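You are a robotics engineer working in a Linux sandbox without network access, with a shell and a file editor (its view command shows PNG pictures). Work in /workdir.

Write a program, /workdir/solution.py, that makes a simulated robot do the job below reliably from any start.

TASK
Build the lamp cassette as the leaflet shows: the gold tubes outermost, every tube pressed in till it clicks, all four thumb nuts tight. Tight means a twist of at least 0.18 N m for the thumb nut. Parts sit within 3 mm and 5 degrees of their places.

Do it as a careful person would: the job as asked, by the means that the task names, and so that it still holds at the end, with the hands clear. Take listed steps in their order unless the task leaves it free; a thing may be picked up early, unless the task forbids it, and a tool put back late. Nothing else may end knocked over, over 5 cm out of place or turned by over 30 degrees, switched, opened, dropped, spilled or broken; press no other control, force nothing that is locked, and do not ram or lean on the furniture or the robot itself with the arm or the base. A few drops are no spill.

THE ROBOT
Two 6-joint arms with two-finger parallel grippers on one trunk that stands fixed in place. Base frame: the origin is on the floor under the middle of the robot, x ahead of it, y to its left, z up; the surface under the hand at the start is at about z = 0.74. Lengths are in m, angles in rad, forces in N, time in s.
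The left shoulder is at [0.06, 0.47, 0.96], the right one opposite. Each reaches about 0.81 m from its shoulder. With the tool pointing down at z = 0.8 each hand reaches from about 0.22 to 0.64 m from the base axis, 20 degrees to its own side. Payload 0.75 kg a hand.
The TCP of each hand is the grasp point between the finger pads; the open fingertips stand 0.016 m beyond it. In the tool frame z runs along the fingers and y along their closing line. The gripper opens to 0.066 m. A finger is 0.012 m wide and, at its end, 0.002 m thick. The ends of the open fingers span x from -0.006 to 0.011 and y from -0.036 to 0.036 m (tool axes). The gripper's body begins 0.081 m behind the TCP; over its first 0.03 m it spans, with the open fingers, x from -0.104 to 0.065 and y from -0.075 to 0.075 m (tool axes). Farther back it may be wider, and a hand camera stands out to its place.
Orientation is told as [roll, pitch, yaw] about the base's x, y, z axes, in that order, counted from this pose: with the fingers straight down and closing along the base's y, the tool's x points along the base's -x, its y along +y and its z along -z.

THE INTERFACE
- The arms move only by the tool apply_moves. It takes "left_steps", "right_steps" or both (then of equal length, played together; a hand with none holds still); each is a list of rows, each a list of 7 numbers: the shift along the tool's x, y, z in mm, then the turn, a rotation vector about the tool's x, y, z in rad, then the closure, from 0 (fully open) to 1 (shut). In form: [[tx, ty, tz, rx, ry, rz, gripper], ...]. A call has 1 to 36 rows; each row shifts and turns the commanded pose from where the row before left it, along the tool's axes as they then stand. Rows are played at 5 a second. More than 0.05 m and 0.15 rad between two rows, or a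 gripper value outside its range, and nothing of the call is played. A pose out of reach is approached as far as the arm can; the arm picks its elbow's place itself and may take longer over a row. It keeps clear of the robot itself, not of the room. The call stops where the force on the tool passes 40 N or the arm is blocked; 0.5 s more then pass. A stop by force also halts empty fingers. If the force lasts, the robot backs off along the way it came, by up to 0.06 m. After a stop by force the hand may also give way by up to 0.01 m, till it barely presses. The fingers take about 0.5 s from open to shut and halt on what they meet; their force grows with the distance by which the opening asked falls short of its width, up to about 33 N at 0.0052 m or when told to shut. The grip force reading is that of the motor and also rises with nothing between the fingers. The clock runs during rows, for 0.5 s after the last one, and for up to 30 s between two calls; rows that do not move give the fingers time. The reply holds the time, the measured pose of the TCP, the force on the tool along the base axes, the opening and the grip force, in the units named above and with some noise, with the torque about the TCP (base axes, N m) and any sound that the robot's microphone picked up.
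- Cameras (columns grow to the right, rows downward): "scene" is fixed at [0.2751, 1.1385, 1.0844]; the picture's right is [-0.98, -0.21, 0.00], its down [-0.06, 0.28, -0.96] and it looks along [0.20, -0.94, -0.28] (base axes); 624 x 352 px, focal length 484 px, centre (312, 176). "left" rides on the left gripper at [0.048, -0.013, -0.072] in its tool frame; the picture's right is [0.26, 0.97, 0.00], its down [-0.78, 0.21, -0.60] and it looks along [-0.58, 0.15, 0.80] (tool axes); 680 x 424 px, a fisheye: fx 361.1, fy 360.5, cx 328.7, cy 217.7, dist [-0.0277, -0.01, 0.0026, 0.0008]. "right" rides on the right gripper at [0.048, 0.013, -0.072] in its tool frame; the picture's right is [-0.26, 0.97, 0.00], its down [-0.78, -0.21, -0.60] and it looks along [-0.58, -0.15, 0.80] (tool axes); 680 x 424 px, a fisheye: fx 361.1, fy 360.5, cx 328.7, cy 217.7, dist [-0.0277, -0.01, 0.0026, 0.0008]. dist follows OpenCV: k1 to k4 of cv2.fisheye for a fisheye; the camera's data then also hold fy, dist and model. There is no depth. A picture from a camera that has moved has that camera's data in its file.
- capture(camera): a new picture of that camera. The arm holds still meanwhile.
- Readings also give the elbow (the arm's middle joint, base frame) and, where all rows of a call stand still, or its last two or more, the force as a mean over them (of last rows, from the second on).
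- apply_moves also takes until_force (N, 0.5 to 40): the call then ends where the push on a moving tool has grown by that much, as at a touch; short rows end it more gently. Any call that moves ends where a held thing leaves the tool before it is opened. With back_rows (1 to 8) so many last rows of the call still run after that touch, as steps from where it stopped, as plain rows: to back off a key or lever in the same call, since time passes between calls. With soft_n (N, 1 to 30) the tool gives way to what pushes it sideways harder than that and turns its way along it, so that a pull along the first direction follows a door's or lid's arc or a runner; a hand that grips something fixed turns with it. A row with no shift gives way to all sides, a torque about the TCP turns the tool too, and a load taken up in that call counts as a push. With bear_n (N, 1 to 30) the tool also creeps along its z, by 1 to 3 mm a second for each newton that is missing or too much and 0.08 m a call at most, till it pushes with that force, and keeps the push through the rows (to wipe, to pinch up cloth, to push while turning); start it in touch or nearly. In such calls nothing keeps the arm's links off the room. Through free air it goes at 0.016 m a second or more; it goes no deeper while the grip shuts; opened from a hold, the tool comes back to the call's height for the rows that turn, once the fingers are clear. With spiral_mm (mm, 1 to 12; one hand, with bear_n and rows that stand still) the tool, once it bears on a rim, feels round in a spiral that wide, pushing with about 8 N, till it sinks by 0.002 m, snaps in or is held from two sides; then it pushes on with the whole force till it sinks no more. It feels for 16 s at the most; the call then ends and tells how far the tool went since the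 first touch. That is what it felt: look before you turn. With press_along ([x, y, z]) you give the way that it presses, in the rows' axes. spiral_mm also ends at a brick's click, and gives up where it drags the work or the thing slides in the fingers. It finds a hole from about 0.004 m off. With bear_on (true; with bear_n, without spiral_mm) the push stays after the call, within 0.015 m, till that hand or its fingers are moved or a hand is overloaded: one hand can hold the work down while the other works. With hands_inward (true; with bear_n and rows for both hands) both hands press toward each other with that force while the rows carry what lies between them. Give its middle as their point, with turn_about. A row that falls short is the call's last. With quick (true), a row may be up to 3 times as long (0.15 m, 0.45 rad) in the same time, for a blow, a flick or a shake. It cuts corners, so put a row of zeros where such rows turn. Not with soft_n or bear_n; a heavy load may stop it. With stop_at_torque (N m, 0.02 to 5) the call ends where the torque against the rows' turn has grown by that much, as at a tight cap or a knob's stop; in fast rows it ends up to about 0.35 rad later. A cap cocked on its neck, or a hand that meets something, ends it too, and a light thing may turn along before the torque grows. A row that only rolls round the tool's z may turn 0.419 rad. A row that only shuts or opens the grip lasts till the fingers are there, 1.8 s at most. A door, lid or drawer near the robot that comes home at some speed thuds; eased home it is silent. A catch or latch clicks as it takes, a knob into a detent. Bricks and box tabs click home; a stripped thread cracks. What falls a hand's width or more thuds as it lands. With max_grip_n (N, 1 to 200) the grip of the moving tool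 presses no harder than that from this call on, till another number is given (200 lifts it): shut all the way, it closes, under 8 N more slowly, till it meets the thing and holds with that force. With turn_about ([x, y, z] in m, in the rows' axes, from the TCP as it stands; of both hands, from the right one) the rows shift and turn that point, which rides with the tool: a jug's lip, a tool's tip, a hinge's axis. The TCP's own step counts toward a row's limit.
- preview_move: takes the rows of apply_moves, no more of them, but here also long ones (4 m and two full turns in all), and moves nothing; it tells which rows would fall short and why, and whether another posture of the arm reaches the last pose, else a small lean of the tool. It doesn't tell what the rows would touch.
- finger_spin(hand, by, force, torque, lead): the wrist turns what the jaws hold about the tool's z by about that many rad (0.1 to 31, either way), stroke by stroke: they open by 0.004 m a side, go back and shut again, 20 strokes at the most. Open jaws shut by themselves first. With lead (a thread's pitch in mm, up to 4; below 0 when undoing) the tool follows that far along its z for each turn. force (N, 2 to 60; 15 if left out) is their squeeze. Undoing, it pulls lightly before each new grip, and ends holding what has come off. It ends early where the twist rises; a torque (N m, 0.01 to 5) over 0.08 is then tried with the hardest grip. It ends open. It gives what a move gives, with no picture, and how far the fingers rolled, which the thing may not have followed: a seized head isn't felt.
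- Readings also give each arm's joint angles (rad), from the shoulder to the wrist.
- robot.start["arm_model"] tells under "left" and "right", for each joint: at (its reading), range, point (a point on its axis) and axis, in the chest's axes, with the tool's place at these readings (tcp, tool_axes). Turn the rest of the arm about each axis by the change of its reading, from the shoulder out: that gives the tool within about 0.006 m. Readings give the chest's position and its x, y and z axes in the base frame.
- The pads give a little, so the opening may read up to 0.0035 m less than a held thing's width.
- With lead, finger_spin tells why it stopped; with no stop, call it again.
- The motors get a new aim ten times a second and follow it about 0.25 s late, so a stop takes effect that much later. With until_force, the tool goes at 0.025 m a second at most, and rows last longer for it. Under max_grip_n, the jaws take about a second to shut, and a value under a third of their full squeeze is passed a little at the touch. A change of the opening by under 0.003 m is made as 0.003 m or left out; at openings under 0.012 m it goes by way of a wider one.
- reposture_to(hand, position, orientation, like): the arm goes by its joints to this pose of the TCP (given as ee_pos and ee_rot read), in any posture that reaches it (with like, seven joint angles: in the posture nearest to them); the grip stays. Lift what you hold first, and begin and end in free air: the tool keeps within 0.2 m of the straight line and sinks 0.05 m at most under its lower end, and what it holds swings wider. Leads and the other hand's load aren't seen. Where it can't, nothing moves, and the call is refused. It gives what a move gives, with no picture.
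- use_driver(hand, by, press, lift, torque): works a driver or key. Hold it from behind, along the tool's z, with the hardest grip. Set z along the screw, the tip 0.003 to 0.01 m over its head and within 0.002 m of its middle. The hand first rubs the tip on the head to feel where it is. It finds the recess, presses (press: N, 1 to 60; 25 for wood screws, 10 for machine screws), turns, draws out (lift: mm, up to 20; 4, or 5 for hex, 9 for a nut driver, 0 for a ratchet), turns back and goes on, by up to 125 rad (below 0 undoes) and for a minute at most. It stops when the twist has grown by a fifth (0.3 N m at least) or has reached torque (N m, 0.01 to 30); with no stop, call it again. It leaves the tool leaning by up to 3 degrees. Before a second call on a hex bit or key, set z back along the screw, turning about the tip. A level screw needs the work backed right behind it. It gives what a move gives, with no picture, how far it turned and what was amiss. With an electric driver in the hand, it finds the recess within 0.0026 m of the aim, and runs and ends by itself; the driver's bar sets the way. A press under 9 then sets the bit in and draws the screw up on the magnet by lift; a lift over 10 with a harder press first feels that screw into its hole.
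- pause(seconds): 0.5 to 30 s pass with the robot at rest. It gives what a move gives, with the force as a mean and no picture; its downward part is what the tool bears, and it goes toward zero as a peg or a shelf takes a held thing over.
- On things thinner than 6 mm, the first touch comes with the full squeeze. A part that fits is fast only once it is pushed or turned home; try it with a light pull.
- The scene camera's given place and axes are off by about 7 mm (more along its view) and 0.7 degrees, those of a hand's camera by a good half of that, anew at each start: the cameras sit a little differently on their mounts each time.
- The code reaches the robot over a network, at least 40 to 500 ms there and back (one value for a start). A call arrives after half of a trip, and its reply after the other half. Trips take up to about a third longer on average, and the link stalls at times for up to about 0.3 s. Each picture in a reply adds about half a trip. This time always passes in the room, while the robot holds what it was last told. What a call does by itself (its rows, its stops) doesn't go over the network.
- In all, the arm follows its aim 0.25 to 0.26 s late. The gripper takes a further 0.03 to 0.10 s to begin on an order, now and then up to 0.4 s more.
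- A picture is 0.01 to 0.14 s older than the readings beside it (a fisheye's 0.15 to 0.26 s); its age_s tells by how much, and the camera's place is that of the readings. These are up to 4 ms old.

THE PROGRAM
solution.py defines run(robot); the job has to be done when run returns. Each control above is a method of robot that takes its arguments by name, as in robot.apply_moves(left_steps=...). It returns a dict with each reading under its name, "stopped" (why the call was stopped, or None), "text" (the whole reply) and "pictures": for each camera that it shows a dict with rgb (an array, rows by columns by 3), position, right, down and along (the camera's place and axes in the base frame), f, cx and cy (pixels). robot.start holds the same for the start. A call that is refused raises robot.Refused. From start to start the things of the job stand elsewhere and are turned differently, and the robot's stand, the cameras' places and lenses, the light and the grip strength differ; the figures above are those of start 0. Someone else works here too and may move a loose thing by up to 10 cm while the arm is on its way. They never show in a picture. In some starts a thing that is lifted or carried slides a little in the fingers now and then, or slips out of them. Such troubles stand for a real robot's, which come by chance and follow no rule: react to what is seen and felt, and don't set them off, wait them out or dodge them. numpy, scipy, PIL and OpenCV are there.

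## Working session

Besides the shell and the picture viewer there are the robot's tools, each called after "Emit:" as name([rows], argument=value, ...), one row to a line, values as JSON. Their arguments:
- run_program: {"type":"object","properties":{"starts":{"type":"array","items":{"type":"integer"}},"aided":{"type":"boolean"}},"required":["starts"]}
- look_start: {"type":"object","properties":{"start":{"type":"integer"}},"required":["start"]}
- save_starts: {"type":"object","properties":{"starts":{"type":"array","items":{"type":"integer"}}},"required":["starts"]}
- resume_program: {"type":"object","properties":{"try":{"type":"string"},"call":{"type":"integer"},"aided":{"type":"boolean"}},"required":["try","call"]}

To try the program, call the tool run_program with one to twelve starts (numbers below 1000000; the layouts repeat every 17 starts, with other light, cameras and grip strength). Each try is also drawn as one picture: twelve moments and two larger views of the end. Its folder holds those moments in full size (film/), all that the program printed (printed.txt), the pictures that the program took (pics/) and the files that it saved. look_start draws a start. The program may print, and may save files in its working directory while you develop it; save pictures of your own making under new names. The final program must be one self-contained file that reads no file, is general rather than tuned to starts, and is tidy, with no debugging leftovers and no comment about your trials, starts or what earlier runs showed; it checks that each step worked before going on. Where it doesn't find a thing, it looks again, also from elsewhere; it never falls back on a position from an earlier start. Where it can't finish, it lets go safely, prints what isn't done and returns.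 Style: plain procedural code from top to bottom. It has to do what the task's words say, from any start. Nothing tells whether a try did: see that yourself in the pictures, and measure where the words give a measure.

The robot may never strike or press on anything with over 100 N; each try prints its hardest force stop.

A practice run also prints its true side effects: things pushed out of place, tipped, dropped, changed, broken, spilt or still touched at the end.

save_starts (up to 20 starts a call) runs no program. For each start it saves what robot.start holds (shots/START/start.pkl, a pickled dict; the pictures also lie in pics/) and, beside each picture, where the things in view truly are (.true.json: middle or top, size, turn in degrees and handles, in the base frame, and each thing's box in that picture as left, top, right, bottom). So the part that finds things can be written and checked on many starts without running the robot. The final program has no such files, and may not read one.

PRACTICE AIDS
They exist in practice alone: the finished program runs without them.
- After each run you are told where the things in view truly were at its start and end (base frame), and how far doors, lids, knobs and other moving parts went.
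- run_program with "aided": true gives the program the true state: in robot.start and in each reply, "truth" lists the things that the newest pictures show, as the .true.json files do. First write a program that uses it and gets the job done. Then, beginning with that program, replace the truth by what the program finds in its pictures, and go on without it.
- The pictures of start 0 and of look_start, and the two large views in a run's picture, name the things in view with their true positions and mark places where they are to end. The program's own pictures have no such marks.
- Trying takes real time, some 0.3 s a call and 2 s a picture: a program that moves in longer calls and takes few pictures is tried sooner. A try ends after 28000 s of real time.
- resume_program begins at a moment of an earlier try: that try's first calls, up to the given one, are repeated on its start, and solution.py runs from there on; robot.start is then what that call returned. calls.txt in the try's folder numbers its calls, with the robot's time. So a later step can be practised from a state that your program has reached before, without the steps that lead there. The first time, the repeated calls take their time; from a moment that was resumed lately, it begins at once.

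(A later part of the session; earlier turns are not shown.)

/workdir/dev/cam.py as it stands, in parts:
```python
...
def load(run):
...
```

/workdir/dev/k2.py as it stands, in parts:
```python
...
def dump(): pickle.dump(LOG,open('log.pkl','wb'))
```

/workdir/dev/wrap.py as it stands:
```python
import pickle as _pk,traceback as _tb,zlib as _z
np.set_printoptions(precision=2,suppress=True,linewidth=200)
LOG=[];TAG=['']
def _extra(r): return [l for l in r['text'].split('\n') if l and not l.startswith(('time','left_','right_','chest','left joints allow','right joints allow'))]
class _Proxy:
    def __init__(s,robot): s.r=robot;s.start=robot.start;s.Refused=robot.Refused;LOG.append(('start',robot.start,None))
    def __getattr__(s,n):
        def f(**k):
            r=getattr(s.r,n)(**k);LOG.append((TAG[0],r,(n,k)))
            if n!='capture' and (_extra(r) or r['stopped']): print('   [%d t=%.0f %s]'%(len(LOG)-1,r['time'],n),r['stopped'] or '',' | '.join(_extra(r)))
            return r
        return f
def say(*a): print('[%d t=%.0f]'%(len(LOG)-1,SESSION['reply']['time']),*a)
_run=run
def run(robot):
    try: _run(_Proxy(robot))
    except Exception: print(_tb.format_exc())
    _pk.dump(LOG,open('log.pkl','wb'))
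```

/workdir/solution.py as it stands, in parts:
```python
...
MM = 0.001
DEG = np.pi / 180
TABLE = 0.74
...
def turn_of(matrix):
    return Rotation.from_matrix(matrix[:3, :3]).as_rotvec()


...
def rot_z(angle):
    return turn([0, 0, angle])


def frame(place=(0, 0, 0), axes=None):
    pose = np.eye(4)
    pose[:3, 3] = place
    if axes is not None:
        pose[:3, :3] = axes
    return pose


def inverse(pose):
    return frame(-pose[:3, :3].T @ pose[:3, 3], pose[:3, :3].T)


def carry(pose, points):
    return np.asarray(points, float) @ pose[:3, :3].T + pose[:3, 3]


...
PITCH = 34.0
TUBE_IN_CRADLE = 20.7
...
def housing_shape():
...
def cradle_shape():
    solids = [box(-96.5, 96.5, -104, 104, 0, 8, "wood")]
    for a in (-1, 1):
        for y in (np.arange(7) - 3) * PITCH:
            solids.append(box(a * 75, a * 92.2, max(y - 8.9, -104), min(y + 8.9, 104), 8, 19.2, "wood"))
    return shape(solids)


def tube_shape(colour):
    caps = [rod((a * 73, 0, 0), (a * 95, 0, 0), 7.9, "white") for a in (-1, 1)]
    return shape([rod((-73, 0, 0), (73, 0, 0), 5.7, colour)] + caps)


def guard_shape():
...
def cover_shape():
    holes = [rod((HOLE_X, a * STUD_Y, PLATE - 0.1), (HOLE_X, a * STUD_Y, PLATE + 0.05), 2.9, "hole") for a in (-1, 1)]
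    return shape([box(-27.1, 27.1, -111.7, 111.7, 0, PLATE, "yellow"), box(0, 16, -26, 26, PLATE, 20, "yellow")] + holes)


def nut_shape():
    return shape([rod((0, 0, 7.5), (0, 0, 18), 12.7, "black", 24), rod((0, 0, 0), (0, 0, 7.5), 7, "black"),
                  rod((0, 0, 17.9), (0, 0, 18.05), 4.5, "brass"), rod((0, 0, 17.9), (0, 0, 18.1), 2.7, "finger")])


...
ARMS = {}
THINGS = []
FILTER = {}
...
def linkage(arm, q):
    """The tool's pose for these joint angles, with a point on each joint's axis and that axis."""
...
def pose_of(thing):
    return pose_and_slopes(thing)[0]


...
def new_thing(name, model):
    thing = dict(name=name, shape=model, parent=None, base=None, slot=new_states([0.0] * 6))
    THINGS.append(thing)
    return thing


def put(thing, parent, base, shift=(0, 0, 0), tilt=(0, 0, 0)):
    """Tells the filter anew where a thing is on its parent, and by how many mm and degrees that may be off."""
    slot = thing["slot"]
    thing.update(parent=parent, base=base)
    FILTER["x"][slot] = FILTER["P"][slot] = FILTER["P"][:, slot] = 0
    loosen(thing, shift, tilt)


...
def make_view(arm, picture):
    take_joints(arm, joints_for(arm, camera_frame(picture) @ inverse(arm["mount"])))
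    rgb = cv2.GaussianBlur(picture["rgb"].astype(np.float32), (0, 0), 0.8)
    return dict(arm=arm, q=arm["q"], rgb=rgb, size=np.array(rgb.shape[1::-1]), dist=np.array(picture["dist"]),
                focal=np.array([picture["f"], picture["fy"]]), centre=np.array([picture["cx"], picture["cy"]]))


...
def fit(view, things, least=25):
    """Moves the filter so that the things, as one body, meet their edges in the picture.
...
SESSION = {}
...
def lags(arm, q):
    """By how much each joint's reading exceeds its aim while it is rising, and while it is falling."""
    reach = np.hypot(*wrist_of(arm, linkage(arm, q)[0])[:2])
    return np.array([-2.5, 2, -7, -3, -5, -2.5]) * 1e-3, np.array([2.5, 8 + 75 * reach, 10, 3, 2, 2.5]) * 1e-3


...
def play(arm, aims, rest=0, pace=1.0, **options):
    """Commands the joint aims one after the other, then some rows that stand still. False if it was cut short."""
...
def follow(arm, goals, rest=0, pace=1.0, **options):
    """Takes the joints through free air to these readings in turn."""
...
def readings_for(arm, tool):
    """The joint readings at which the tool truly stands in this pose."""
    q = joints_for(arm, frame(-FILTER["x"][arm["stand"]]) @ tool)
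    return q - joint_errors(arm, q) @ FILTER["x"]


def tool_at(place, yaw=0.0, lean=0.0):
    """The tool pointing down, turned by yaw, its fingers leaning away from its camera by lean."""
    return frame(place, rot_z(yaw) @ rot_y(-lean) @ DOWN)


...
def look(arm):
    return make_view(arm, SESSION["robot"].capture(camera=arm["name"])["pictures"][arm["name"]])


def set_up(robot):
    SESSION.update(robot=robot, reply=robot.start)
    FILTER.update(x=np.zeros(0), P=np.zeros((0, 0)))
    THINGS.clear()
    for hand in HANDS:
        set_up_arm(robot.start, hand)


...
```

```bash
cd /workdir && cat > build.sh <<'E'
#!/bin/bash
# build.sh [experiment.py]: development build with logging
cd /workdir
if [ -n "$1" ]; then cat src/[a-y]_*.py x/common.py $1 dev/wrap.py > solution.py; else cat src/[a-z]_*.py dev/wrap.py > solution.py; fi
python3 -m py_compile solution.py
E
cat > x/common.py <<'E'


import pickle
W={}
def from_truth(robot,s=8):
    T=robot.start['truth'];W.update(tubes=[],covers=[],nuts=[])
    for t in T:
        n=t['name'];c=np.array(t['centre']);R=rot_z(t['yaw']*DEG);sh=(s,s,0.2);tl=(0.05,0.05,2)
        if 'housing' in n: th=W['housing']=new_thing('housing',housing_shape());c[2]=TABLE
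        elif 'cradle' in n: th=W['cradle']=new_thing('cradle',cradle_shape());c[2]=TABLE
        elif 'guard' in n: th=W['guard']=new_thing('guard',guard_shape());c[2]=TABLE
        elif 'cover' in n: th=new_thing('cover',cover_shape());W['covers'].append(th);c[2]=TABLE
        elif 'nut' in n: th=new_thing('nut',nut_shape());W['nuts'].append(th);c[2]=TABLE;tl=(0.05,0.05,0)
        else: continue
        put(th,None,frame(c,R),sh,tl)
    cr=W['cradle']
    for t in T:
        if 'tube' in t['name']:
            col=t['name'].split()[0];th=new_thing(col,tube_shape(col));W['tubes'].append(th)
            p=carry(inverse(cr['base']),t['centre']);k=round(p[1]/MM/PITCH+2.5)
            put(th,cr,frame(np.array([0,(k-2.5)*PITCH,TUBE_IN_CRADLE])*MM),(1,0.3,0.2),(0,0.1,0.2))
    W['covers'].sort(key=lambda t:-t['base'][1,3])
def checkpoint(name):
    pickle.dump((ARMS,THINGS,FILTER,W),open('ck_%s.pkl'%name,'wb'));say('checkpoint',name)
def restore(robot,run,name):
    a,t,f,w=pickle.load(open('/workdir/runs/%s/ck_%s.pkl'%(run,name),'rb'))
    ARMS.update(a);THINGS[:]=t;FILTER.update(f);W.update(w);SESSION.update(robot=robot,reply=robot.start)
def cal(a):
    x=FILTER['x'];return 'off %s sag %s stand %s seat %s %s lens %s'%(x[a['offset']]/DEG,x[a['sag']]/DEG,x[a['stand']]/MM,x[a['seat'][:3]]/MM,x[a['seat'][3:]]/DEG,x[a['lens']]*[1,1,1,1,100])
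def six(p): return np.r_[p[:3,3]/MM,turn_of(p)/DEG]
def truth(name,reply=None):
    return [(t['centre'],t['yaw'],t['tilt']) for t in (reply or SESSION['reply']).get('truth',[]) if name in t['name']]
E
cat > x/servo.py <<'E'
def run(robot):
    set_up(robot);from_truth(robot);L=ARMS['left'];H=W['housing']
    import os;print(os.getcwd(),os.path.exists('/workdir/runs'))
    v=make_view(L,robot.start['pictures']['left']);fit(v,L['fingers'])
    h=pose_of(H)[:3,3]
    for p,yaw,lean in (([0.27,0.08,1.02],0,-10),([0.27,0.26,1.02],0,-10),(h+[-0.05,0,0.2],-30,0),(h+[-0.03,0,0.13],0,0)):
        follow(L,[readings_for(L,tool_at(p,yaw*DEG,lean*DEG))],1);v=look(L);say(fit(v,[H]),fit(v,[W['cradle']]+W['tubes']))
    say(cal(L))
    rng=np.random.default_rng(1);centre=h+[0.0,0.02,0.09];TAG[0]='servo';rec=[]
    for trial in range(40):
        size=(0.002,0.001,0.001,0.02)[trial%4-1]
        if trial%4==0: p=centre+rng.normal(size=3)*[0.02,0.02,0.005]
        else: p=p+rng.normal(size=3)*size
        goal=readings_for(L,tool_at(p));errs=[]
        if trial%4==0:
            way=np.sign(goal-L['q']);r,f=lags(L,goal);aim=goal-np.where(way>0,r,f)
            near=aim-np.clip(goal-L['q'],-0.02,0.02)
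            play(L,[near,(near+aim)/2,aim],1)
        for k in range(4):
            e=goal-L['q'];errs.append((linkage(L,L['q'])[0][:3,3]-linkage(L,goal)[0][:3,3])/MM)
            r,f=lags(L,goal);act=np.abs(e)>0.0011;flip=act&(np.sign(e)!=way)
            aim=L['aim']+e*act*0.9+flip*np.sign(e)*0.75*(f-r);way=np.where(act,np.sign(e),way);q0=L['q']
            play(L,[aim],1);rec.append((trial,k,goal,aim,q0,L['q']))
        errs.append((linkage(L,L['q'])[0][:3,3]-linkage(L,goal)[0][:3,3])/MM)
        before=inverse(pose_of(H))@pose_of(L);v=look(L);q=fit(v,[H]);after=inverse(pose_of(H))@pose_of(L)
        print(trial,np.linalg.norm(np.array(errs)[:,:2],axis=1),'z %.1f'%errs[-1][2],'corr',(after-before)[:3,3]/MM,'%.2f'%q)
    pickle.dump(rec,open('rec.pkl','wb'))
E
./build.sh x/servo.py
```

```text
(no output)
```

Emit:
run_program(starts=[16], aided=true)

```text
start 16: the program ran to its end; ended at 208 s after 218 calls; force stops 2, the hardest at 41 N; side effects: none; picture: runs/010_start16/film.png
truly, at the start (base frame, m): cassette housing middle [0.399, 0.074, 0.771], turned -1.0 degrees; wire guard middle [0.446, -0.159, 0.753], turned -83.0 degrees; end cover middle [0.454, 0.577, 0.75], turned 7.0 degrees; end cover middle [0.43, -0.389, 0.75], turned -128.0 degrees; gold quartz tube middle [0.379, 0.324, 0.761], turned -96.0 degrees; ruby quartz tube middle [0.345, 0.327, 0.761], turned -96.0 degrees; ruby quartz tube middle [0.413, 0.321, 0.761], turned -96.0 degrees; ruby quartz tube middle [0.514, 0.311, 0.761], turned -96.0 degrees; ruby quartz tube middle [0.447, 0.318, 0.761], turned -96.0 degrees; gold quartz tube middle [0.481, 0.314, 0.761], turned -96.0 degrees; thumb nut middle [0.266, 0.442, 0.749], turned -104.0 degrees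; thumb nut middle [0.376, 0.578, 0.749], turned -103.0 degrees; thumb nut middle [0.267, 0.494, 0.749], turned 154.0 degrees; thumb nut middle [0.247, 0.254, 0.749], turned 47.0 degrees; lamp cradle middle [0.431, 0.319, 0.749], turned -96.0 degrees; cassette leaflet middle [0.697, 0.222, 0.873], turned -87.0 degrees
truly, at the end (base frame, m): cassette housing middle [0.399, 0.074, 0.771], turned -1.0 degrees; wire guard middle [0.446, -0.159, 0.753], turned -83.0 degrees; end cover middle [0.454, 0.577, 0.75], turned 7.0 degrees; end cover middle [0.43, -0.389, 0.75], turned -128.0 degrees; gold quartz tube middle [0.379, 0.324, 0.761], turned -96.0 degrees; ruby quartz tube middle [0.345, 0.327, 0.761], turned -96.0 degrees; ruby quartz tube middle [0.413, 0.321, 0.761], turned -96.0 degrees; ruby quartz tube middle [0.514, 0.311, 0.761], turned -96.0 degrees; ruby quartz tube middle [0.447, 0.318, 0.761], turned -96.0 degrees; gold quartz tube middle [0.481, 0.314, 0.761], turned -96.0 degrees; thumb nut middle [0.266, 0.442, 0.749], turned -104.0 degrees; thumb nut middle [0.376, 0.578, 0.749], turned -103.0 degrees; thumb nut middle [0.267, 0.494, 0.749], turned 154.0 degrees; thumb nut middle [0.247, 0.254, 0.749], turned 47.0 degrees; lamp cradle middle [0.431, 0.319, 0.749], turned -96.0 degrees; cassette leaflet middle [0.697, 0.222, 0.873], turned -87.0 degrees
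e hardest at 41 N
   [181 t=173 apply_moves]  stops so far: 2, the hardest at 41 N
32 [1.35 1.08 1.01 0.63 0.95] z 1.2 corr [-0.39 -0.51  0.28] 0.88
   [183 t=174 apply_moves]  stops so far: 2, the hardest at 41 N
   [184 t=176 apply_moves]  stops so far: 2, the hardest at 41 N
   [185 t=177 apply_moves]  stops so far: 2, the hardest at 41 N
   [186 t=178 apply_moves]  stops so far: 2, the hardest at 41 N
33 [0.73 0.93 0.83 0.97 0.5 ] z -0.6 corr [-0.73 -0.62  0.33] 0.88
   [188 t=179 apply_moves]  stops so far: 2, the hardest at 41 N
   [189 t=180 apply_moves]  stops so far: 2, the hardest at 41 N
   [190 t=181 apply_moves]  stops so far: 2, the hardest at 41 N
   [191 t=182 apply_moves]  stops so far: 2, the hardest at 41 N
34 [1.01 0.96 1.02 0.71 0.82] z -2.1 corr [-0.12 -0.13  0.37] 0.89
   [193 t=184 apply_moves]  stops so far: 2, the hardest at 41 N
   [194 t=185 apply_moves]  stops so far: 2, the hardest at 41 N
   [195 t=186 apply_moves]  stops so far: 2, the hardest at 41 N
   [196 t=187 apply_moves]  stops so far: 2, the hardest at 41 N
35 [1.73 1.92 0.36 1.06 1.26] z 0.6 corr [-0.22 -0.16  0.3 ] 0.89
   [198 t=189 apply_moves]  stops so far: 2, the hardest at 41 N
   [199 t=190 apply_moves]  stops so far: 2, the hardest at 41 N
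   [200 t=191 apply_moves]  stops so far: 2, the hardest at 41 N
   [201 t=192 apply_moves]  stops so far: 2, the hardest at 41 N
   [202 t=193 apply_moves]  stops so far: 2, the hardest at 41 N
36 [2.32 1.42 0.61 0.48 0.39] z 0.2 corr [-0.19 -0.13  0.12] 0.89
   [204 t=195 apply_moves]  stops so far: 2, the hardest at 41 N
   [205 t=196 apply_moves]  stops so far: 2, the hardest at 41 N
   [206 t=197 apply_moves]  stops so far: 2, the hardest at 41 N
   [207 t=198 apply_moves]  stops so far: 2, the hardest at 41 N
37 [0.68 0.63 0.61 0.73 1.36] z -1.0 corr [-0.09 -0.01  0.23] 0.89
   [209 t=199 apply_moves]  stops so far: 2, the hardest at 41 N
   [210 t=200 apply_moves]  stops so far: 2, the hardest at 41 N
   [211 t=202 apply_moves]  stops so far: 2, the hardest at 41 N
   [212 t=203 apply_moves]  stops so far: 2, the hardest at 41 N
38 [1.4  0.76 0.86 0.58 0.39] z 1.6 corr [-0.35 -0.24  0.42] 0.88
   [214 t=204 apply_moves]  stops so far: 2, the hardest at 41 N
   [215 t=205 apply_moves]  stops so far: 2, the hardest at 41 N
   [216 t=206 apply_moves]  stops so far: 2, the hardest at 41 N
   [217 t=207 apply_moves]  stops so far: 2, the hardest at 41 N
39 [0.75 1.77 0.91 1.09 0.4 ] z -1.9 corr [-0.39  0.06  0.25] 0.88
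```

```bash
cd /workdir && grep -v "stops so far: [12], the hardest at 4. N$" runs/010_start16/printed.txt | cut -c1-330 | head -70; python3 - <<'E'
import pickle
L=pickle.load(open('/workdir/runs/010_start16/log.pkl','rb'))
for i,e in enumerate(L[:30]):
    if 'left_ft_force' in e[1]: print(i,e[1]['left_ft_force'],e[1]['left_ee_pos'],e[1]['left_joint angles'],e[1]['stopped'])
E
```

```text
/workdir/runs/010_start16 True
[2 t=2] 0.8878969001921561 0.8784377692500728
[4 t=4] 0.8974312637598976 0.9056875768186151
   [5 t=7 apply_moves] stopped in row 6 (left hand): the force on the tool passed its limit at 40 N (the readings are from after the stop) (hand on the other arm); the commanded pose is now the measured one stops so far: 1, the hardest at 40 N | stopped in row 6 (left hand): the force on the tool passed its limit at 40 N (the re
[6 t=7] 0.8945185958965011 0.9483881704429655
[8 t=8] 0.8859234465519087 0.9451750360020434
[8 t=8] off [-0.42  0.48 -0.36  1.4   1.69 -1.61] sag [ 0.52 -0.02  0.02] stand [ 0.45 -0.1   0.54] seat [0.99 1.51 7.77] [-0.75  0.21  0.06] lens [ 0.73  0.17 -0.51 -2.18 -0.23]
   [9 t=10 apply_moves] stopped in row 3 (left hand): the force on the tool passed its limit at 41 N (the readings are from after the stop) (hand on the other arm); the commanded pose is now the measured one stops so far: 2, the hardest at 41 N | stopped in row 3 (left hand): the force on the tool passed its limit at 41 N (the r
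0 [40.4   8.44  1.42  0.82  1.6 ] z -1.0 corr [-0.54 -1.72 -1.19] 0.87
1 [2.91 0.95 0.48 0.67 0.51] z 1.1 corr [-0.3   0.26 -0.03] 0.85
2 [0.95 0.93 0.71 0.56 0.75] z 1.2 corr [-0.43 -0.04 -0.07] 0.86
3 [1.13 1.52 1.31 0.37 1.14] z 0.4 corr [ 0.09 -0.03  0.57] 0.86
4 [4.43 0.26 0.48 0.12 0.88] z -2.0 corr [-0.42 -0.74  0.28] 0.86
5 [1.   0.96 1.06 0.74 0.43] z 0.8 corr [ 0.   -0.06  0.27] 0.87
6 [1.11 1.05 0.28 1.34 1.15] z 1.9 corr [-0.25 -0.01  0.18] 0.87
7 [2.39 0.85 0.9  1.59 0.56] z 0.6 corr [-0.21  0.12  0.01] 0.87
8 [1.82 1.19 0.29 0.37 1.05] z -1.4 corr [ 0.1  -1.29  0.44] 0.79
9 [1.05 1.38 0.37 0.27 0.28] z -0.5 corr [-0.1   0.03  0.2 ] 0.80
10 [2.12 1.12 1.42 0.79 0.42] z -0.2 corr [-0.09  0.02  0.44] 0.79
11 [2.14 0.93 0.54 0.69 0.23] z -1.2 corr [-0.17 -0.02  0.14] 0.79
12 [27.6  27.12 27.05  1.11  1.15] z 2.7 corr [ 0.02 -0.27 -0.14] 0.85
13 [3.63 3.76 3.81 3.74 3.71] z 3.9 corr [-0.12 -0.23  0.2 ] 0.85
14 [4.42 4.42 4.35 4.29 4.23] z 4.0 corr [-0.07  0.12  0.13] 0.85
15 [4.27 4.21 4.25 4.25 4.2 ] z 4.3 corr [-0.03  0.06  0.18] 0.85
16 [2.68 0.97 0.14 0.14 0.3 ] z 0.1 corr [-0.69 -0.14  0.29] 0.86
17 [1.67 0.89 0.21 0.38 0.55] z 0.0 corr [-0.21 -0.14  0.25] 0.85
18 [1.09 0.83 0.68 2.62 1.17] z -1.2 corr [-0.12 -0.13  0.  ] 0.85
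19 [2.25 2.19 0.62 0.73 0.16] z -0.6 corr [-0.03 -0.14  0.05] 0.86
20 [2.26 0.91 0.14 0.63 0.63] z -0.3 corr [-0.24 -0.5   0.24] 0.88
21 [1.93 1.93 0.89 0.35 0.76] z 1.3 corr [-0.35  0.22 -0.19] 0.88
22 [1.25 0.23 0.26 1.36 0.27] z -0.6 corr [-0.27 -0.03 -0.18] 0.86
23 [1.05 1.18 0.65 0.81 0.4 ] z 1.0 corr [-0.35 -0.15  0.19] 0.87
24 [3.02 1.25 0.42 2.28 1.44] z -0.6 corr [-0.52 -0.24  0.26] 0.86
25 [3.66 0.71 1.08 1.17 0.65] z -0.1 corr [-0.08  0.22  0.04] 0.86
26 [1.37 0.62 1.01 1.04 0.43] z 0.2 corr [-0.12 -0.2   0.22] 0.86
27 [1.87 0.68 0.74 0.85 0.62] z 0.4 corr [-0.37 -0.06  0.1 ] 0.86
28 [2.63 1.15 0.87 0.55 0.59] z 0.1 corr [-0.2   0.16  0.06] 0.88
29 [0.7  1.25 1.16 0.76 1.4 ] z 1.8 corr [-0.05 -0.13  0.33] 0.88
30 [1.01 0.54 0.7  0.7  0.48] z -0.3 corr [-0.09 -0.1   0.42] 0.87
31 [0.67 1.18 0.61 1.62 0.88] z -0.9 corr [ 0.02 -0.1  -0.06] 0.87
32 [1.35 1.08 1.01 0.63 0.95] z 1.2 corr [-0.39 -0.51  0.28] 0.88
33 [0.73 0.93 0.83 0.97 0.5 ] z -0.6 corr [-0.73 -0.62  0.33] 0.88
34 [1.01 0.96 1.02 0.71 0.82] z -2.1 corr [-0.12 -0.13  0.37] 0.89
35 [1.73 1.92 0.36 1.06 1.26] z 0.6 corr [-0.22 -0.16  0.3 ] 0.89
36 [2.32 1.42 0.61 0.48 0.39] z 0.2 corr [-0.19 -0.13  0.12] 0.89
37 [0.68 0.63 0.61 0.73 1.36] z -1.0 corr [-0.09 -0.01  0.23] 0.89
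38 [1.4  0.76 0.86 0.58 0.39] z 1.6 corr [-0.35 -0.24  0.42] 0.88
39 [0.75 1.77 0.91 1.09 0.4 ] z -1.9 corr [-0.39  0.06  0.25] 0.88
0 [0.1, 0.2, 0.0] [0.3694, 0.3378, 1.0592] [0.405, -0.07, 0.0, 1.655, -0.002, 1.567, 0.401] None
1 [-9.5, 14.5, -5.8] [0.2689, 0.0807, 1.0208] [1.014, 0.353, 0.0, 1.229, 0.145, 1.653, 1.012] None
3 [9.4, -9.8, 4.5] [0.2724, 0.2556, 1.0161] [0.703, -0.112, 0.0, 1.857, 0.133, 1.501, 0.681] None
5 [10.2, -10.4, 4.8] [0.3722, 0.0962, 0.9605] [0.873, 0.44, 0.0, 1.286, 0.007, 1.372, 0.382] stopped in row 6 (left hand): the force on the tool passed its limit at 40 N (the readings are from after the stop) (hand on the other arm); the commanded pose is now the measured one
7 [-6.1, 13.8, 22.0] [0.3741, 0.083, 0.9458] [0.88, 0.459, 0.0, 1.306, 0.023, 1.288, 0.611] None
9 [2.0, -1.3, -5.6] [0.3818, 0.0765, 0.9102] [0.873, 0.513, 0.0, 1.339, 0.037, 1.187, 0.656] stopped in row 3 (left hand): the force on the tool passed its limit at 41 N (the readings are from after the stop) (hand on the other arm); the commanded pose is now the measured one
10 [2.2, -3.4, 4.8] [0.4091, 0.0985, 0.8631] [0.806, 0.593, 0.0, 1.363, 0.026, 1.112, 0.754] None
11 [0.2, -1.6, 5.5] [0.4086, 0.1055, 0.8343] [0.799, 0.644, 0.0, 1.377, 0.026, 1.091, 0.778] None
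12 [2.9, -3.2, 5.1] [0.4088, 0.1062, 0.8328] [0.798, 0.644, 0.0, 1.381, 0.026, 1.084, 0.778] None
13 [-1.6, 0.2, 2.6] [0.4082, 0.1085, 0.8308] [0.798, 0.646, 0.0, 1.386, 0.021, 1.084, 0.778] None
15 [12.1, -12.0, -6.1] [0.4055, 0.1109, 0.8285] [0.796, 0.646, 0.0, 1.395, 0.026, 1.086, 0.773] None
16 [6.7, -7.5, -6.6] [0.4064, 0.1104, 0.8321] [0.794, 0.637, 0.0, 1.396, 0.026, 1.087, 0.771] None
17 [11.4, -12.9, -5.7] [0.4065, 0.1102, 0.8351] [0.794, 0.63, 0.0, 1.398, 0.028, 1.087, 0.77] None
18 [0.8, -1.9, 2.2] [0.4068, 0.1105, 0.835] [0.791, 0.63, 0.0, 1.398, 0.033, 1.086, 0.764] None
20 [0.2, -0.2, 1.9] [0.4067, 0.1107, 0.8346] [0.792, 0.63, 0.0, 1.4, 0.03, 1.086, 0.768] None
21 [13.0, -13.8, -4.4] [0.4059, 0.1121, 0.8334] [0.792, 0.63, 0.0, 1.405, 0.026, 1.084, 0.775] None
22 [-2.1, 3.1, -7.8] [0.4057, 0.1118, 0.8344] [0.794, 0.63, 0.0, 1.403, 0.028, 1.089, 0.771] None
23 [4.0, -3.5, -5.7] [0.4063, 0.1107, 0.8356] [0.794, 0.628, 0.0, 1.401, 0.028, 1.086, 0.771] None
25 [-2.7, 2.8, 0.3] [0.407, 0.1101, 0.8358] [0.794, 0.627, 0.0, 1.401, 0.028, 1.082, 0.771] None
26 [-10.7, 9.7, -0.6] [0.4066, 0.1129, 0.8358] [0.791, 0.627, 0.0, 1.401, 0.03, 1.093, 0.768] None
27 [-3.8, 4.5, 2.4] [0.4071, 0.1115, 0.836] [0.792, 0.628, 0.0, 1.4, 0.024, 1.087, 0.773] None
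28 [-4.3, 5.0, 1.3] [0.4062, 0.1106, 0.8359] [0.794, 0.628, 0.0, 1.4, 0.03, 1.087, 0.773] None
```

```bash
cd /workdir && sed -i "s/not l.startswith(('time',/not l.startswith(('time','stops so far',/" dev/wrap.py && python3 - <<'E'
import pickle,numpy as np
np.set_printoptions(precision=1,suppress=True,linewidth=200)
R=pickle.load(open('/workdir/runs/010_start16/rec.pkl','rb'))
pa=None
for t,k,goal,aim,q0,q in R[80:120]:
    if pa is not None: print(t,k,'e',(goal-q0)*1e3,'daim',(aim-pa)*1e3,'dq',(q-q0)*1e3,'lag',(q-aim)*1e3)
    pa=aim
E
grep -v "stops so far: [12], the hardest at 4. N$" runs/010_start16/printed.txt | grep -c "apply_moves"; python3 - <<'E'
import pickle
L=pickle.load(open('/workdir/runs/010_start16/log.pkl','rb'))
for i in range(74,82): print(i,L[i][1]['text'][-300:].replace('\n',' | '), L[i][1].get('left_ft_force'),L[i][1].get('right_ee_pos'))
E
```

```text
20 1 e [  1.1 -16.4  10.9  -0.7 -11.    1.9] daim [  4.8 -14.8  22.6   0.  -15.1   1.7] dq [  1.6 -15.8  11.6  -1.3 -12.7   4.3] lag [ -1.8  64.9 -11.9   3.6   9.1  -2.3]
20 2 e [-0.5 -0.6 -0.7  0.6  1.7 -2.4] daim [ 0.   0.   0.   0.   6.8 -5.9] dq [ 0.1 -2.4  3.7  0.1 -1.4 -5. ] lag [-1.7 62.5 -8.2  3.7  0.9 -1.4]
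20 3 e [-0.5  1.8 -4.4  0.5  3.1  2.5] daim [  0.   34.3 -16.7   0.    2.8   6. ] dq [0. 0. 0. 0. 0. 0.] lag [-1.7 28.1  8.5  3.7 -1.9 -7.4]
21 0 e [-3.3 -2.   7.2  1.7 -3.9 -0.7] daim [ -6.7 -34.4  19.2   6.   -8.7   0. ] dq [-0.5  0.3  0.4  1.4 -1.   2.8] lag [  4.7  62.9 -10.6  -2.4   6.4  -4.6]
21 1 e [-2.7 -2.3  6.8  0.3 -2.9 -3.5] daim [-2.5 -2.1  6.2  0.  -2.6 -6.9] dq [-1.7 -2.1 10.9 -0.1 -6.  -1.5] lag [ 5.5 62.9 -5.9 -2.5  3.   0.8]
21 2 e [-1.1 -0.2 -4.1  0.4  3.2 -2. ] daim [  0.    0.  -16.4   0.    8.1  -1.8] dq [-2.6 -0.1 -7.2  4.1  6.7 -4.6] lag [ 2.9 62.7  3.3  1.7  1.5 -2.1]
21 3 e [ 1.5 -0.1  3.1 -3.7 -3.5  2.6] daim [ 5.1  0.  15.6 -7.8 -8.4  6.1] dq [ 1.3 -1.4  0.9 -4.8 -2.3  5.5] lag [ -1.   61.3 -11.3   4.7   7.6  -2.7]
22 0 e [ 1.5  3.6  3.6  1.7 -5.1 -1.4] daim [ 1.3 35.8  3.2  6.1 -4.6 -5. ] dq [ 1.  -0.1  4.2  3.3 -4.9 -6.4] lag [-0.8 24.6 -8.8  1.1  6.6 -4.3]
22 1 e [ 0.5  3.6 -0.6 -1.5 -0.2  5. ] daim [ 0.   3.3  0.  -5.9  0.   8.3] dq [-0.5 -0.3  1.7 -0.2 -1.2  8.6] lag [-1.3 21.  -7.1  6.8  5.3 -3.9]
22 2 e [ 1.   3.9 -2.3 -1.3  1.  -3.6] daim [  0.    3.5 -14.8  -1.2   0.   -7. ] dq [ 0.9  6.8 -6.  -5.5 -0.3 -0.6] lag [-0.4 24.3  1.7  2.4  5.   2.5]
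22 3 e [ 0.1 -2.9  3.7  4.3  1.3 -3. ] daim [  0.  -35.2  16.1   8.3   6.4  -2.7] dq [ 0.1 -0.5  1.5  5.6  4.  -5.5] lag [ -0.3  59.1 -12.9  -0.4   2.6  -0.3]
23 0 e [ 2.1 -3.6  5.  -0.5 -3.7  4. ] daim [ 1.9 -3.3  4.5  0.  -8.6  7.4] dq [ 1.3  0.7  6.6  1.4 -3.7  1. ] lag [-1.  62.6 -9.3  0.2  6.5 -6.7]
23 1 e [ 0.7 -4.4 -1.7 -1.8 -0.1  3.1] daim [  0.   -3.9 -14.3  -6.2   0.    2.8] dq [ 0.7 -2.8 -0.7 -3.9 -0.1  2.5] lag [-0.3 63.7  4.3  2.5  6.3 -7. ]
23 2 e [ 0.  -1.6 -1.   2.1  0.1  0.6] daim [ 0.  -1.4  0.   6.4  0.   0. ] dq [-0.6 -3.9  0.5  4.8 -5.   4.3] lag [-0.9 61.3  4.8  0.9  1.4 -2.7]
23 3 e [ 0.7  2.3 -1.5 -2.8  5.  -3.7] daim [ 0.  34.6 -1.4 -7.   9.8 -7. ] dq [ 0.8  0.3 -1.7 -3.9  4.8 -3.5] lag [-0.1 27.   4.5  4.  -3.6  0.8]
24 0 e [ -4.  -20.8   7.   -1.5  -8.8  -5.7] daim [-19.8 -97.2 100.8   1.9 -32.6 -20.9] dq [ -5.3 -20.4  10.5  -4.6 -12.4 -12. ] lag [ 4.9 63.3 -9.9 -0.2  6.5  1.4]
24 1 e [ 1.2 -0.4 -3.4  3.1  3.5  6.3] daim [  4.9   0.  -15.8   7.3   8.4   9.4] dq [ 0.3 -1.8 -3.6  7.1  6.5  5.8] lag [ 0.2 61.5  2.3 -0.4  4.6 -2.2]
24 2 e [ 1.   1.4  0.2 -4.  -3.   0.5] daim [ 0.  33.   0.  -8.1 -8.   0. ] dq [ -0.1   0.1  -1.5  -1.9 -10.8  -1. ] lag [ 0.1 28.7  0.9  5.8  1.8 -3.2]
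24 3 e [ 1.1  1.3  1.6 -2.1  7.8  1.5] daim [ 1.   1.2 14.2 -1.9 12.2  1.3] dq [ 0.5 -0.   6.2 -2.2  7.9 -1.7] lag [-0.4 27.5 -7.2  5.5 -2.6 -6.2]
25 0 e [  1.9  11.9 -11.4   3.1  -5.    2.3] daim [  1.7  10.7 -23.    7.3  -9.7   2.1] dq [ 0.4  3.5 -7.   6.7 -3.5 -0.5] lag [-1.3 19.7  7.9  3.3  5.3 -6.8]
25 1 e [ 1.5  8.4 -4.3 -3.6 -1.5  2.8] daim [ 1.4  7.6 -3.9 -7.8 -1.3  2.5] dq [ 1.8  9.8 -9.3 -5.   0.8  4.1] lag [-0.9 21.9  2.5  6.1  7.3 -5.2]
25 2 e [-0.2 -1.4  5.   1.4 -2.2 -1.3] daim [  0.  -33.1  17.2   5.7  -2.   -4.9] dq [ 0.3  0.2  9.8  1.5 -5.8 -7.4] lag [-0.6 55.2 -5.   1.9  3.5 -7.6]
25 3 e [-0.5 -1.6 -4.8 -0.2  3.6  6. ] daim [  0.   -1.5 -17.1   0.    8.5   9.2] dq [-0.4 -0.6 -6.6  1.4  8.8 11.8] lag [-1.  56.1  5.5  3.3  3.9 -5. ]
26 0 e [-1.7  0.2 -3.1 -0.2 -0.2 -9.1] daim [ -5.3   0.   -2.8   0.    0.  -11.9] dq [-0.9  0.6 -5.   0.4  1.  -8.7] lag [ 4.  55.   5.8  2.   3.   0.3]
26 1 e [-0.8 -0.5  1.9 -0.6 -1.1 -0.4] daim [ 0.   0.  14.4  0.  -6.3  0. ] dq [-1.  -0.1  1.3  0.2 -5.5 -1. ] lag [ 2.9 54.9 -7.3  2.2  3.7 -0.7]
26 2 e [ 0.2 -0.4  0.6 -0.7  4.4  0.6] daim [0.  0.  0.  0.  9.2 0. ] dq [-0.2 -0.3  0.4 -0.4  9.8 -0.2] lag [ 2.8 54.7 -6.9  1.8  4.4 -0.9]
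26 3 e [ 0.4 -0.1  0.2 -0.4 -5.4  0.8] daim [  0.    0.    0.    0.  -10.1   0. ] dq [-0.2 -1.8  2.6  0.2 -6.5 -0.2] lag [ 2.6 52.9 -4.3  2.   8.1 -1.1]
27 0 e [-1.5  7.9 -8.5  0.8  0.4 -1.1] daim [ -1.4  39.  -20.4   0.    0.    0. ] dq [-0.7  4.4 -3.9  2.2 -4.7 -2.9] lag [ 3.3 18.8 10.9  3.1  4.7 -4.1]
27 1 e [-0.9  3.5 -4.5 -1.3  5.1  1.8] daim [ 0.   3.1 -4.1 -5.7  9.8  5.4] dq [ 0.8  2.1 -2.6 -6.7 -0.9 11. ] lag [ 4.2 17.7 12.4  2.1 -6.   1.5]
27 2 e [-1.7  1.4 -2.   5.3  6.  -9.2] daim [ -1.6   1.3  -1.8   9.3   5.4 -12. ] dq [ -1.5   3.2  -5.3   8.3   7.8 -16.5] lag [ 4.3 19.6  8.8  1.  -3.7 -3. ]
27 3 e [-0.3 -1.8  3.4 -2.9 -1.8  7.3] daim [  0.  -33.5  15.8  -7.1  -6.8  10.4] dq [ 0.1  0.7 -2.8 -2.6  4.2  6.2] lag [ 4.3 53.8 -9.7  5.6  7.4 -7.2]
28 0 e [ -2.3 -19.    4.7  -3.5  -4.6  -0.1] daim [  49.5   66.6 -118.2    1.    51.7   44.6] dq [-2.5 -6.4  0.2 -0.8 -0.2 -2.2] lag [  3.1  64.7 -11.5   7.3   8.8  -4.6]
28 1 e [  0.2 -12.6   4.5  -2.6  -4.4   2.1] daim [  0.  -11.3   4.   -2.4  -4.    1.9] dq [  0.  -12.4   8.   -6.4  -8.3   0.9] lag [ 3.1 63.7 -7.5  3.2  4.5 -5.6]
28 2 e [ 0.2 -0.2 -3.5  3.8  3.9  1.2] daim [  0.    0.  -15.9   7.9   8.7   1.1] dq [ 0.   0.8 -3.   1.6  3.7  2.3] lag [ 3.1 64.5  5.4 -3.1 -0.6 -4.4]
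28 3 e [ 0.2 -1.  -0.5  2.2  0.2 -1.1] daim [0. 0. 0. 2. 0. 0.] dq [-0.1 -2.7  2.5 -0.  -2.6 -0.1] lag [ 3.  61.8  7.8 -5.1 -3.2 -4.4]
29 0 e [ 0.8 -1.5  0.5  1.2  1.5  0.2] daim [ 0.  -1.3  0.   1.1  1.3  0. ] dq [-0.2  1.3 -4.2  0.6  2.1  0.4] lag [ 2.9 63.9  3.1 -6.2 -0.5 -2.6]
29 1 e [ 1.  -2.7  4.8  0.6 -0.6 -0.2] daim [ 0.  -2.5 17.   0.   0.   0. ] dq [-1.1 -3.5  8.2  9.4 -0.5 -0.1] lag [ 1.8 62.8 -5.7  3.2 -1.1 -2.7]
29 2 e [ 2.1  0.7 -3.4 -8.8 -0.1 -0.1] daim [  5.7   0.  -15.8 -12.4   0.    0. ] dq [ 0.4 -2.3 -2.9 -7.8  2.5 -1.4] lag [-3.5 60.5  7.1  7.8  1.4 -4. ]
29 3 e [ 1.7  3.  -0.5 -1.  -2.5  1.2] daim [ 1.6 35.8  0.   0.  -7.5  1.1] dq [ 3.6 -0.1 -1.1 -3.2 -5.8  0.1] lag [-1.5 24.7  6.   4.6  3.1 -5.1]
2
74 int angles: [0.906, 0.775, 0.0, 0.82, -0.07, 1.655, 0.995] | right_elbow: [0.2161, -0.271, 1.1331] | left joints allow a turn about the tool's z of: [3.84, -2.094] | chest position: [0.0001, -0.0002, 0.96] | chest axes: [[1.0, 0.0, 0.0], [0.0, 1.0, 0.0], [0.0, 0.0, 1.0]] | stops so far: 2, the hardest at 41 N [-12.4, 13.1, 0.7] [0.3983, -0.061, 0.927]
75 oint angles: [0.908, 0.775, 0.0, 0.82, -0.07, 1.651, 0.995] | right_elbow: [0.215, -0.271, 1.1333] | left joints allow a turn about the tool's z of: [3.84, -2.094] | chest position: [0.0001, -0.0002, 0.96] | chest axes: [[1.0, 0.0, 0.0], [0.0, 1.0, 0.0], [0.0, 0.0, 1.0]] | stops so far: 2, the hardest at 41 N [-12.3, 14.8, 0.7] [0.3981, -0.0598, 0.927]
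76 oint angles: [0.909, 0.775, 0.0, 0.82, -0.07, 1.651, 0.995] | right_elbow: [0.215, -0.271, 1.1333] | left joints allow a turn about the tool's z of: [3.84, -2.094] | chest position: [0.0001, -0.0002, 0.96] | chest axes: [[1.0, 0.0, 0.0], [0.0, 1.0, 0.0], [0.0, 0.0, 1.0]] | stops so far: 2, the hardest at 41 N [-11.0, 12.8, -0.3] [0.3979, -0.0597, 0.9271]
77 taken None None
78 oint angles: [0.908, 0.775, 0.0, 0.82, -0.07, 1.651, 0.995] | right_elbow: [0.215, -0.271, 1.1333] | left joints allow a turn about the tool's z of: [3.84, -2.094] | chest position: [0.0001, -0.0002, 0.96] | chest axes: [[1.0, 0.0, 0.0], [0.0, 1.0, 0.0], [0.0, 0.0, 1.0]] | stops so far: 2, the hardest at 41 N [-10.8, 11.8, 0.9] [0.3979, -0.0598, 0.9272]
79 oint angles: [0.908, 0.775, 0.0, 0.82, -0.07, 1.651, 0.995] | right_elbow: [0.215, -0.271, 1.1333] | left joints allow a turn about the tool's z of: [3.84, -2.094] | chest position: [0.0001, -0.0002, 0.96] | chest axes: [[1.0, 0.0, 0.0], [0.0, 1.0, 0.0], [0.0, 0.0, 1.0]] | stops so far: 2, the hardest at 41 N [-9.5, 11.8, 0.9] [0.3979, -0.0598, 0.9272]
80 int angles: [0.908, 0.775, 0.0, 0.822, -0.07, 1.651, 0.995] | right_elbow: [0.215, -0.271, 1.1333] | left joints allow a turn about the tool's z of: [3.84, -2.094] | chest position: [0.0001, -0.0002, 0.96] | chest axes: [[1.0, 0.0, 0.0], [0.0, 1.0, 0.0], [0.0, 0.0, 1.0]] | stops so far: 2, the hardest at 41 N [-9.7, 10.2, 0.8] [0.3979, -0.0599, 0.9273]
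81 int angles: [0.908, 0.773, 0.0, 0.822, -0.07, 1.653, 0.995] | right_elbow: [0.215, -0.271, 1.1333] | left joints allow a turn about the tool's z of: [3.84, -2.094] | chest position: [0.0001, -0.0002, 0.96] | chest axes: [[1.0, 0.0, 0.0], [0.0, 1.0, 0.0], [0.0, 0.0, 1.0]] | stops so far: 2, the hardest at 41 N [-7.9, 11.3, 0.7] [0.3979, -0.0599, 0.9274]
```

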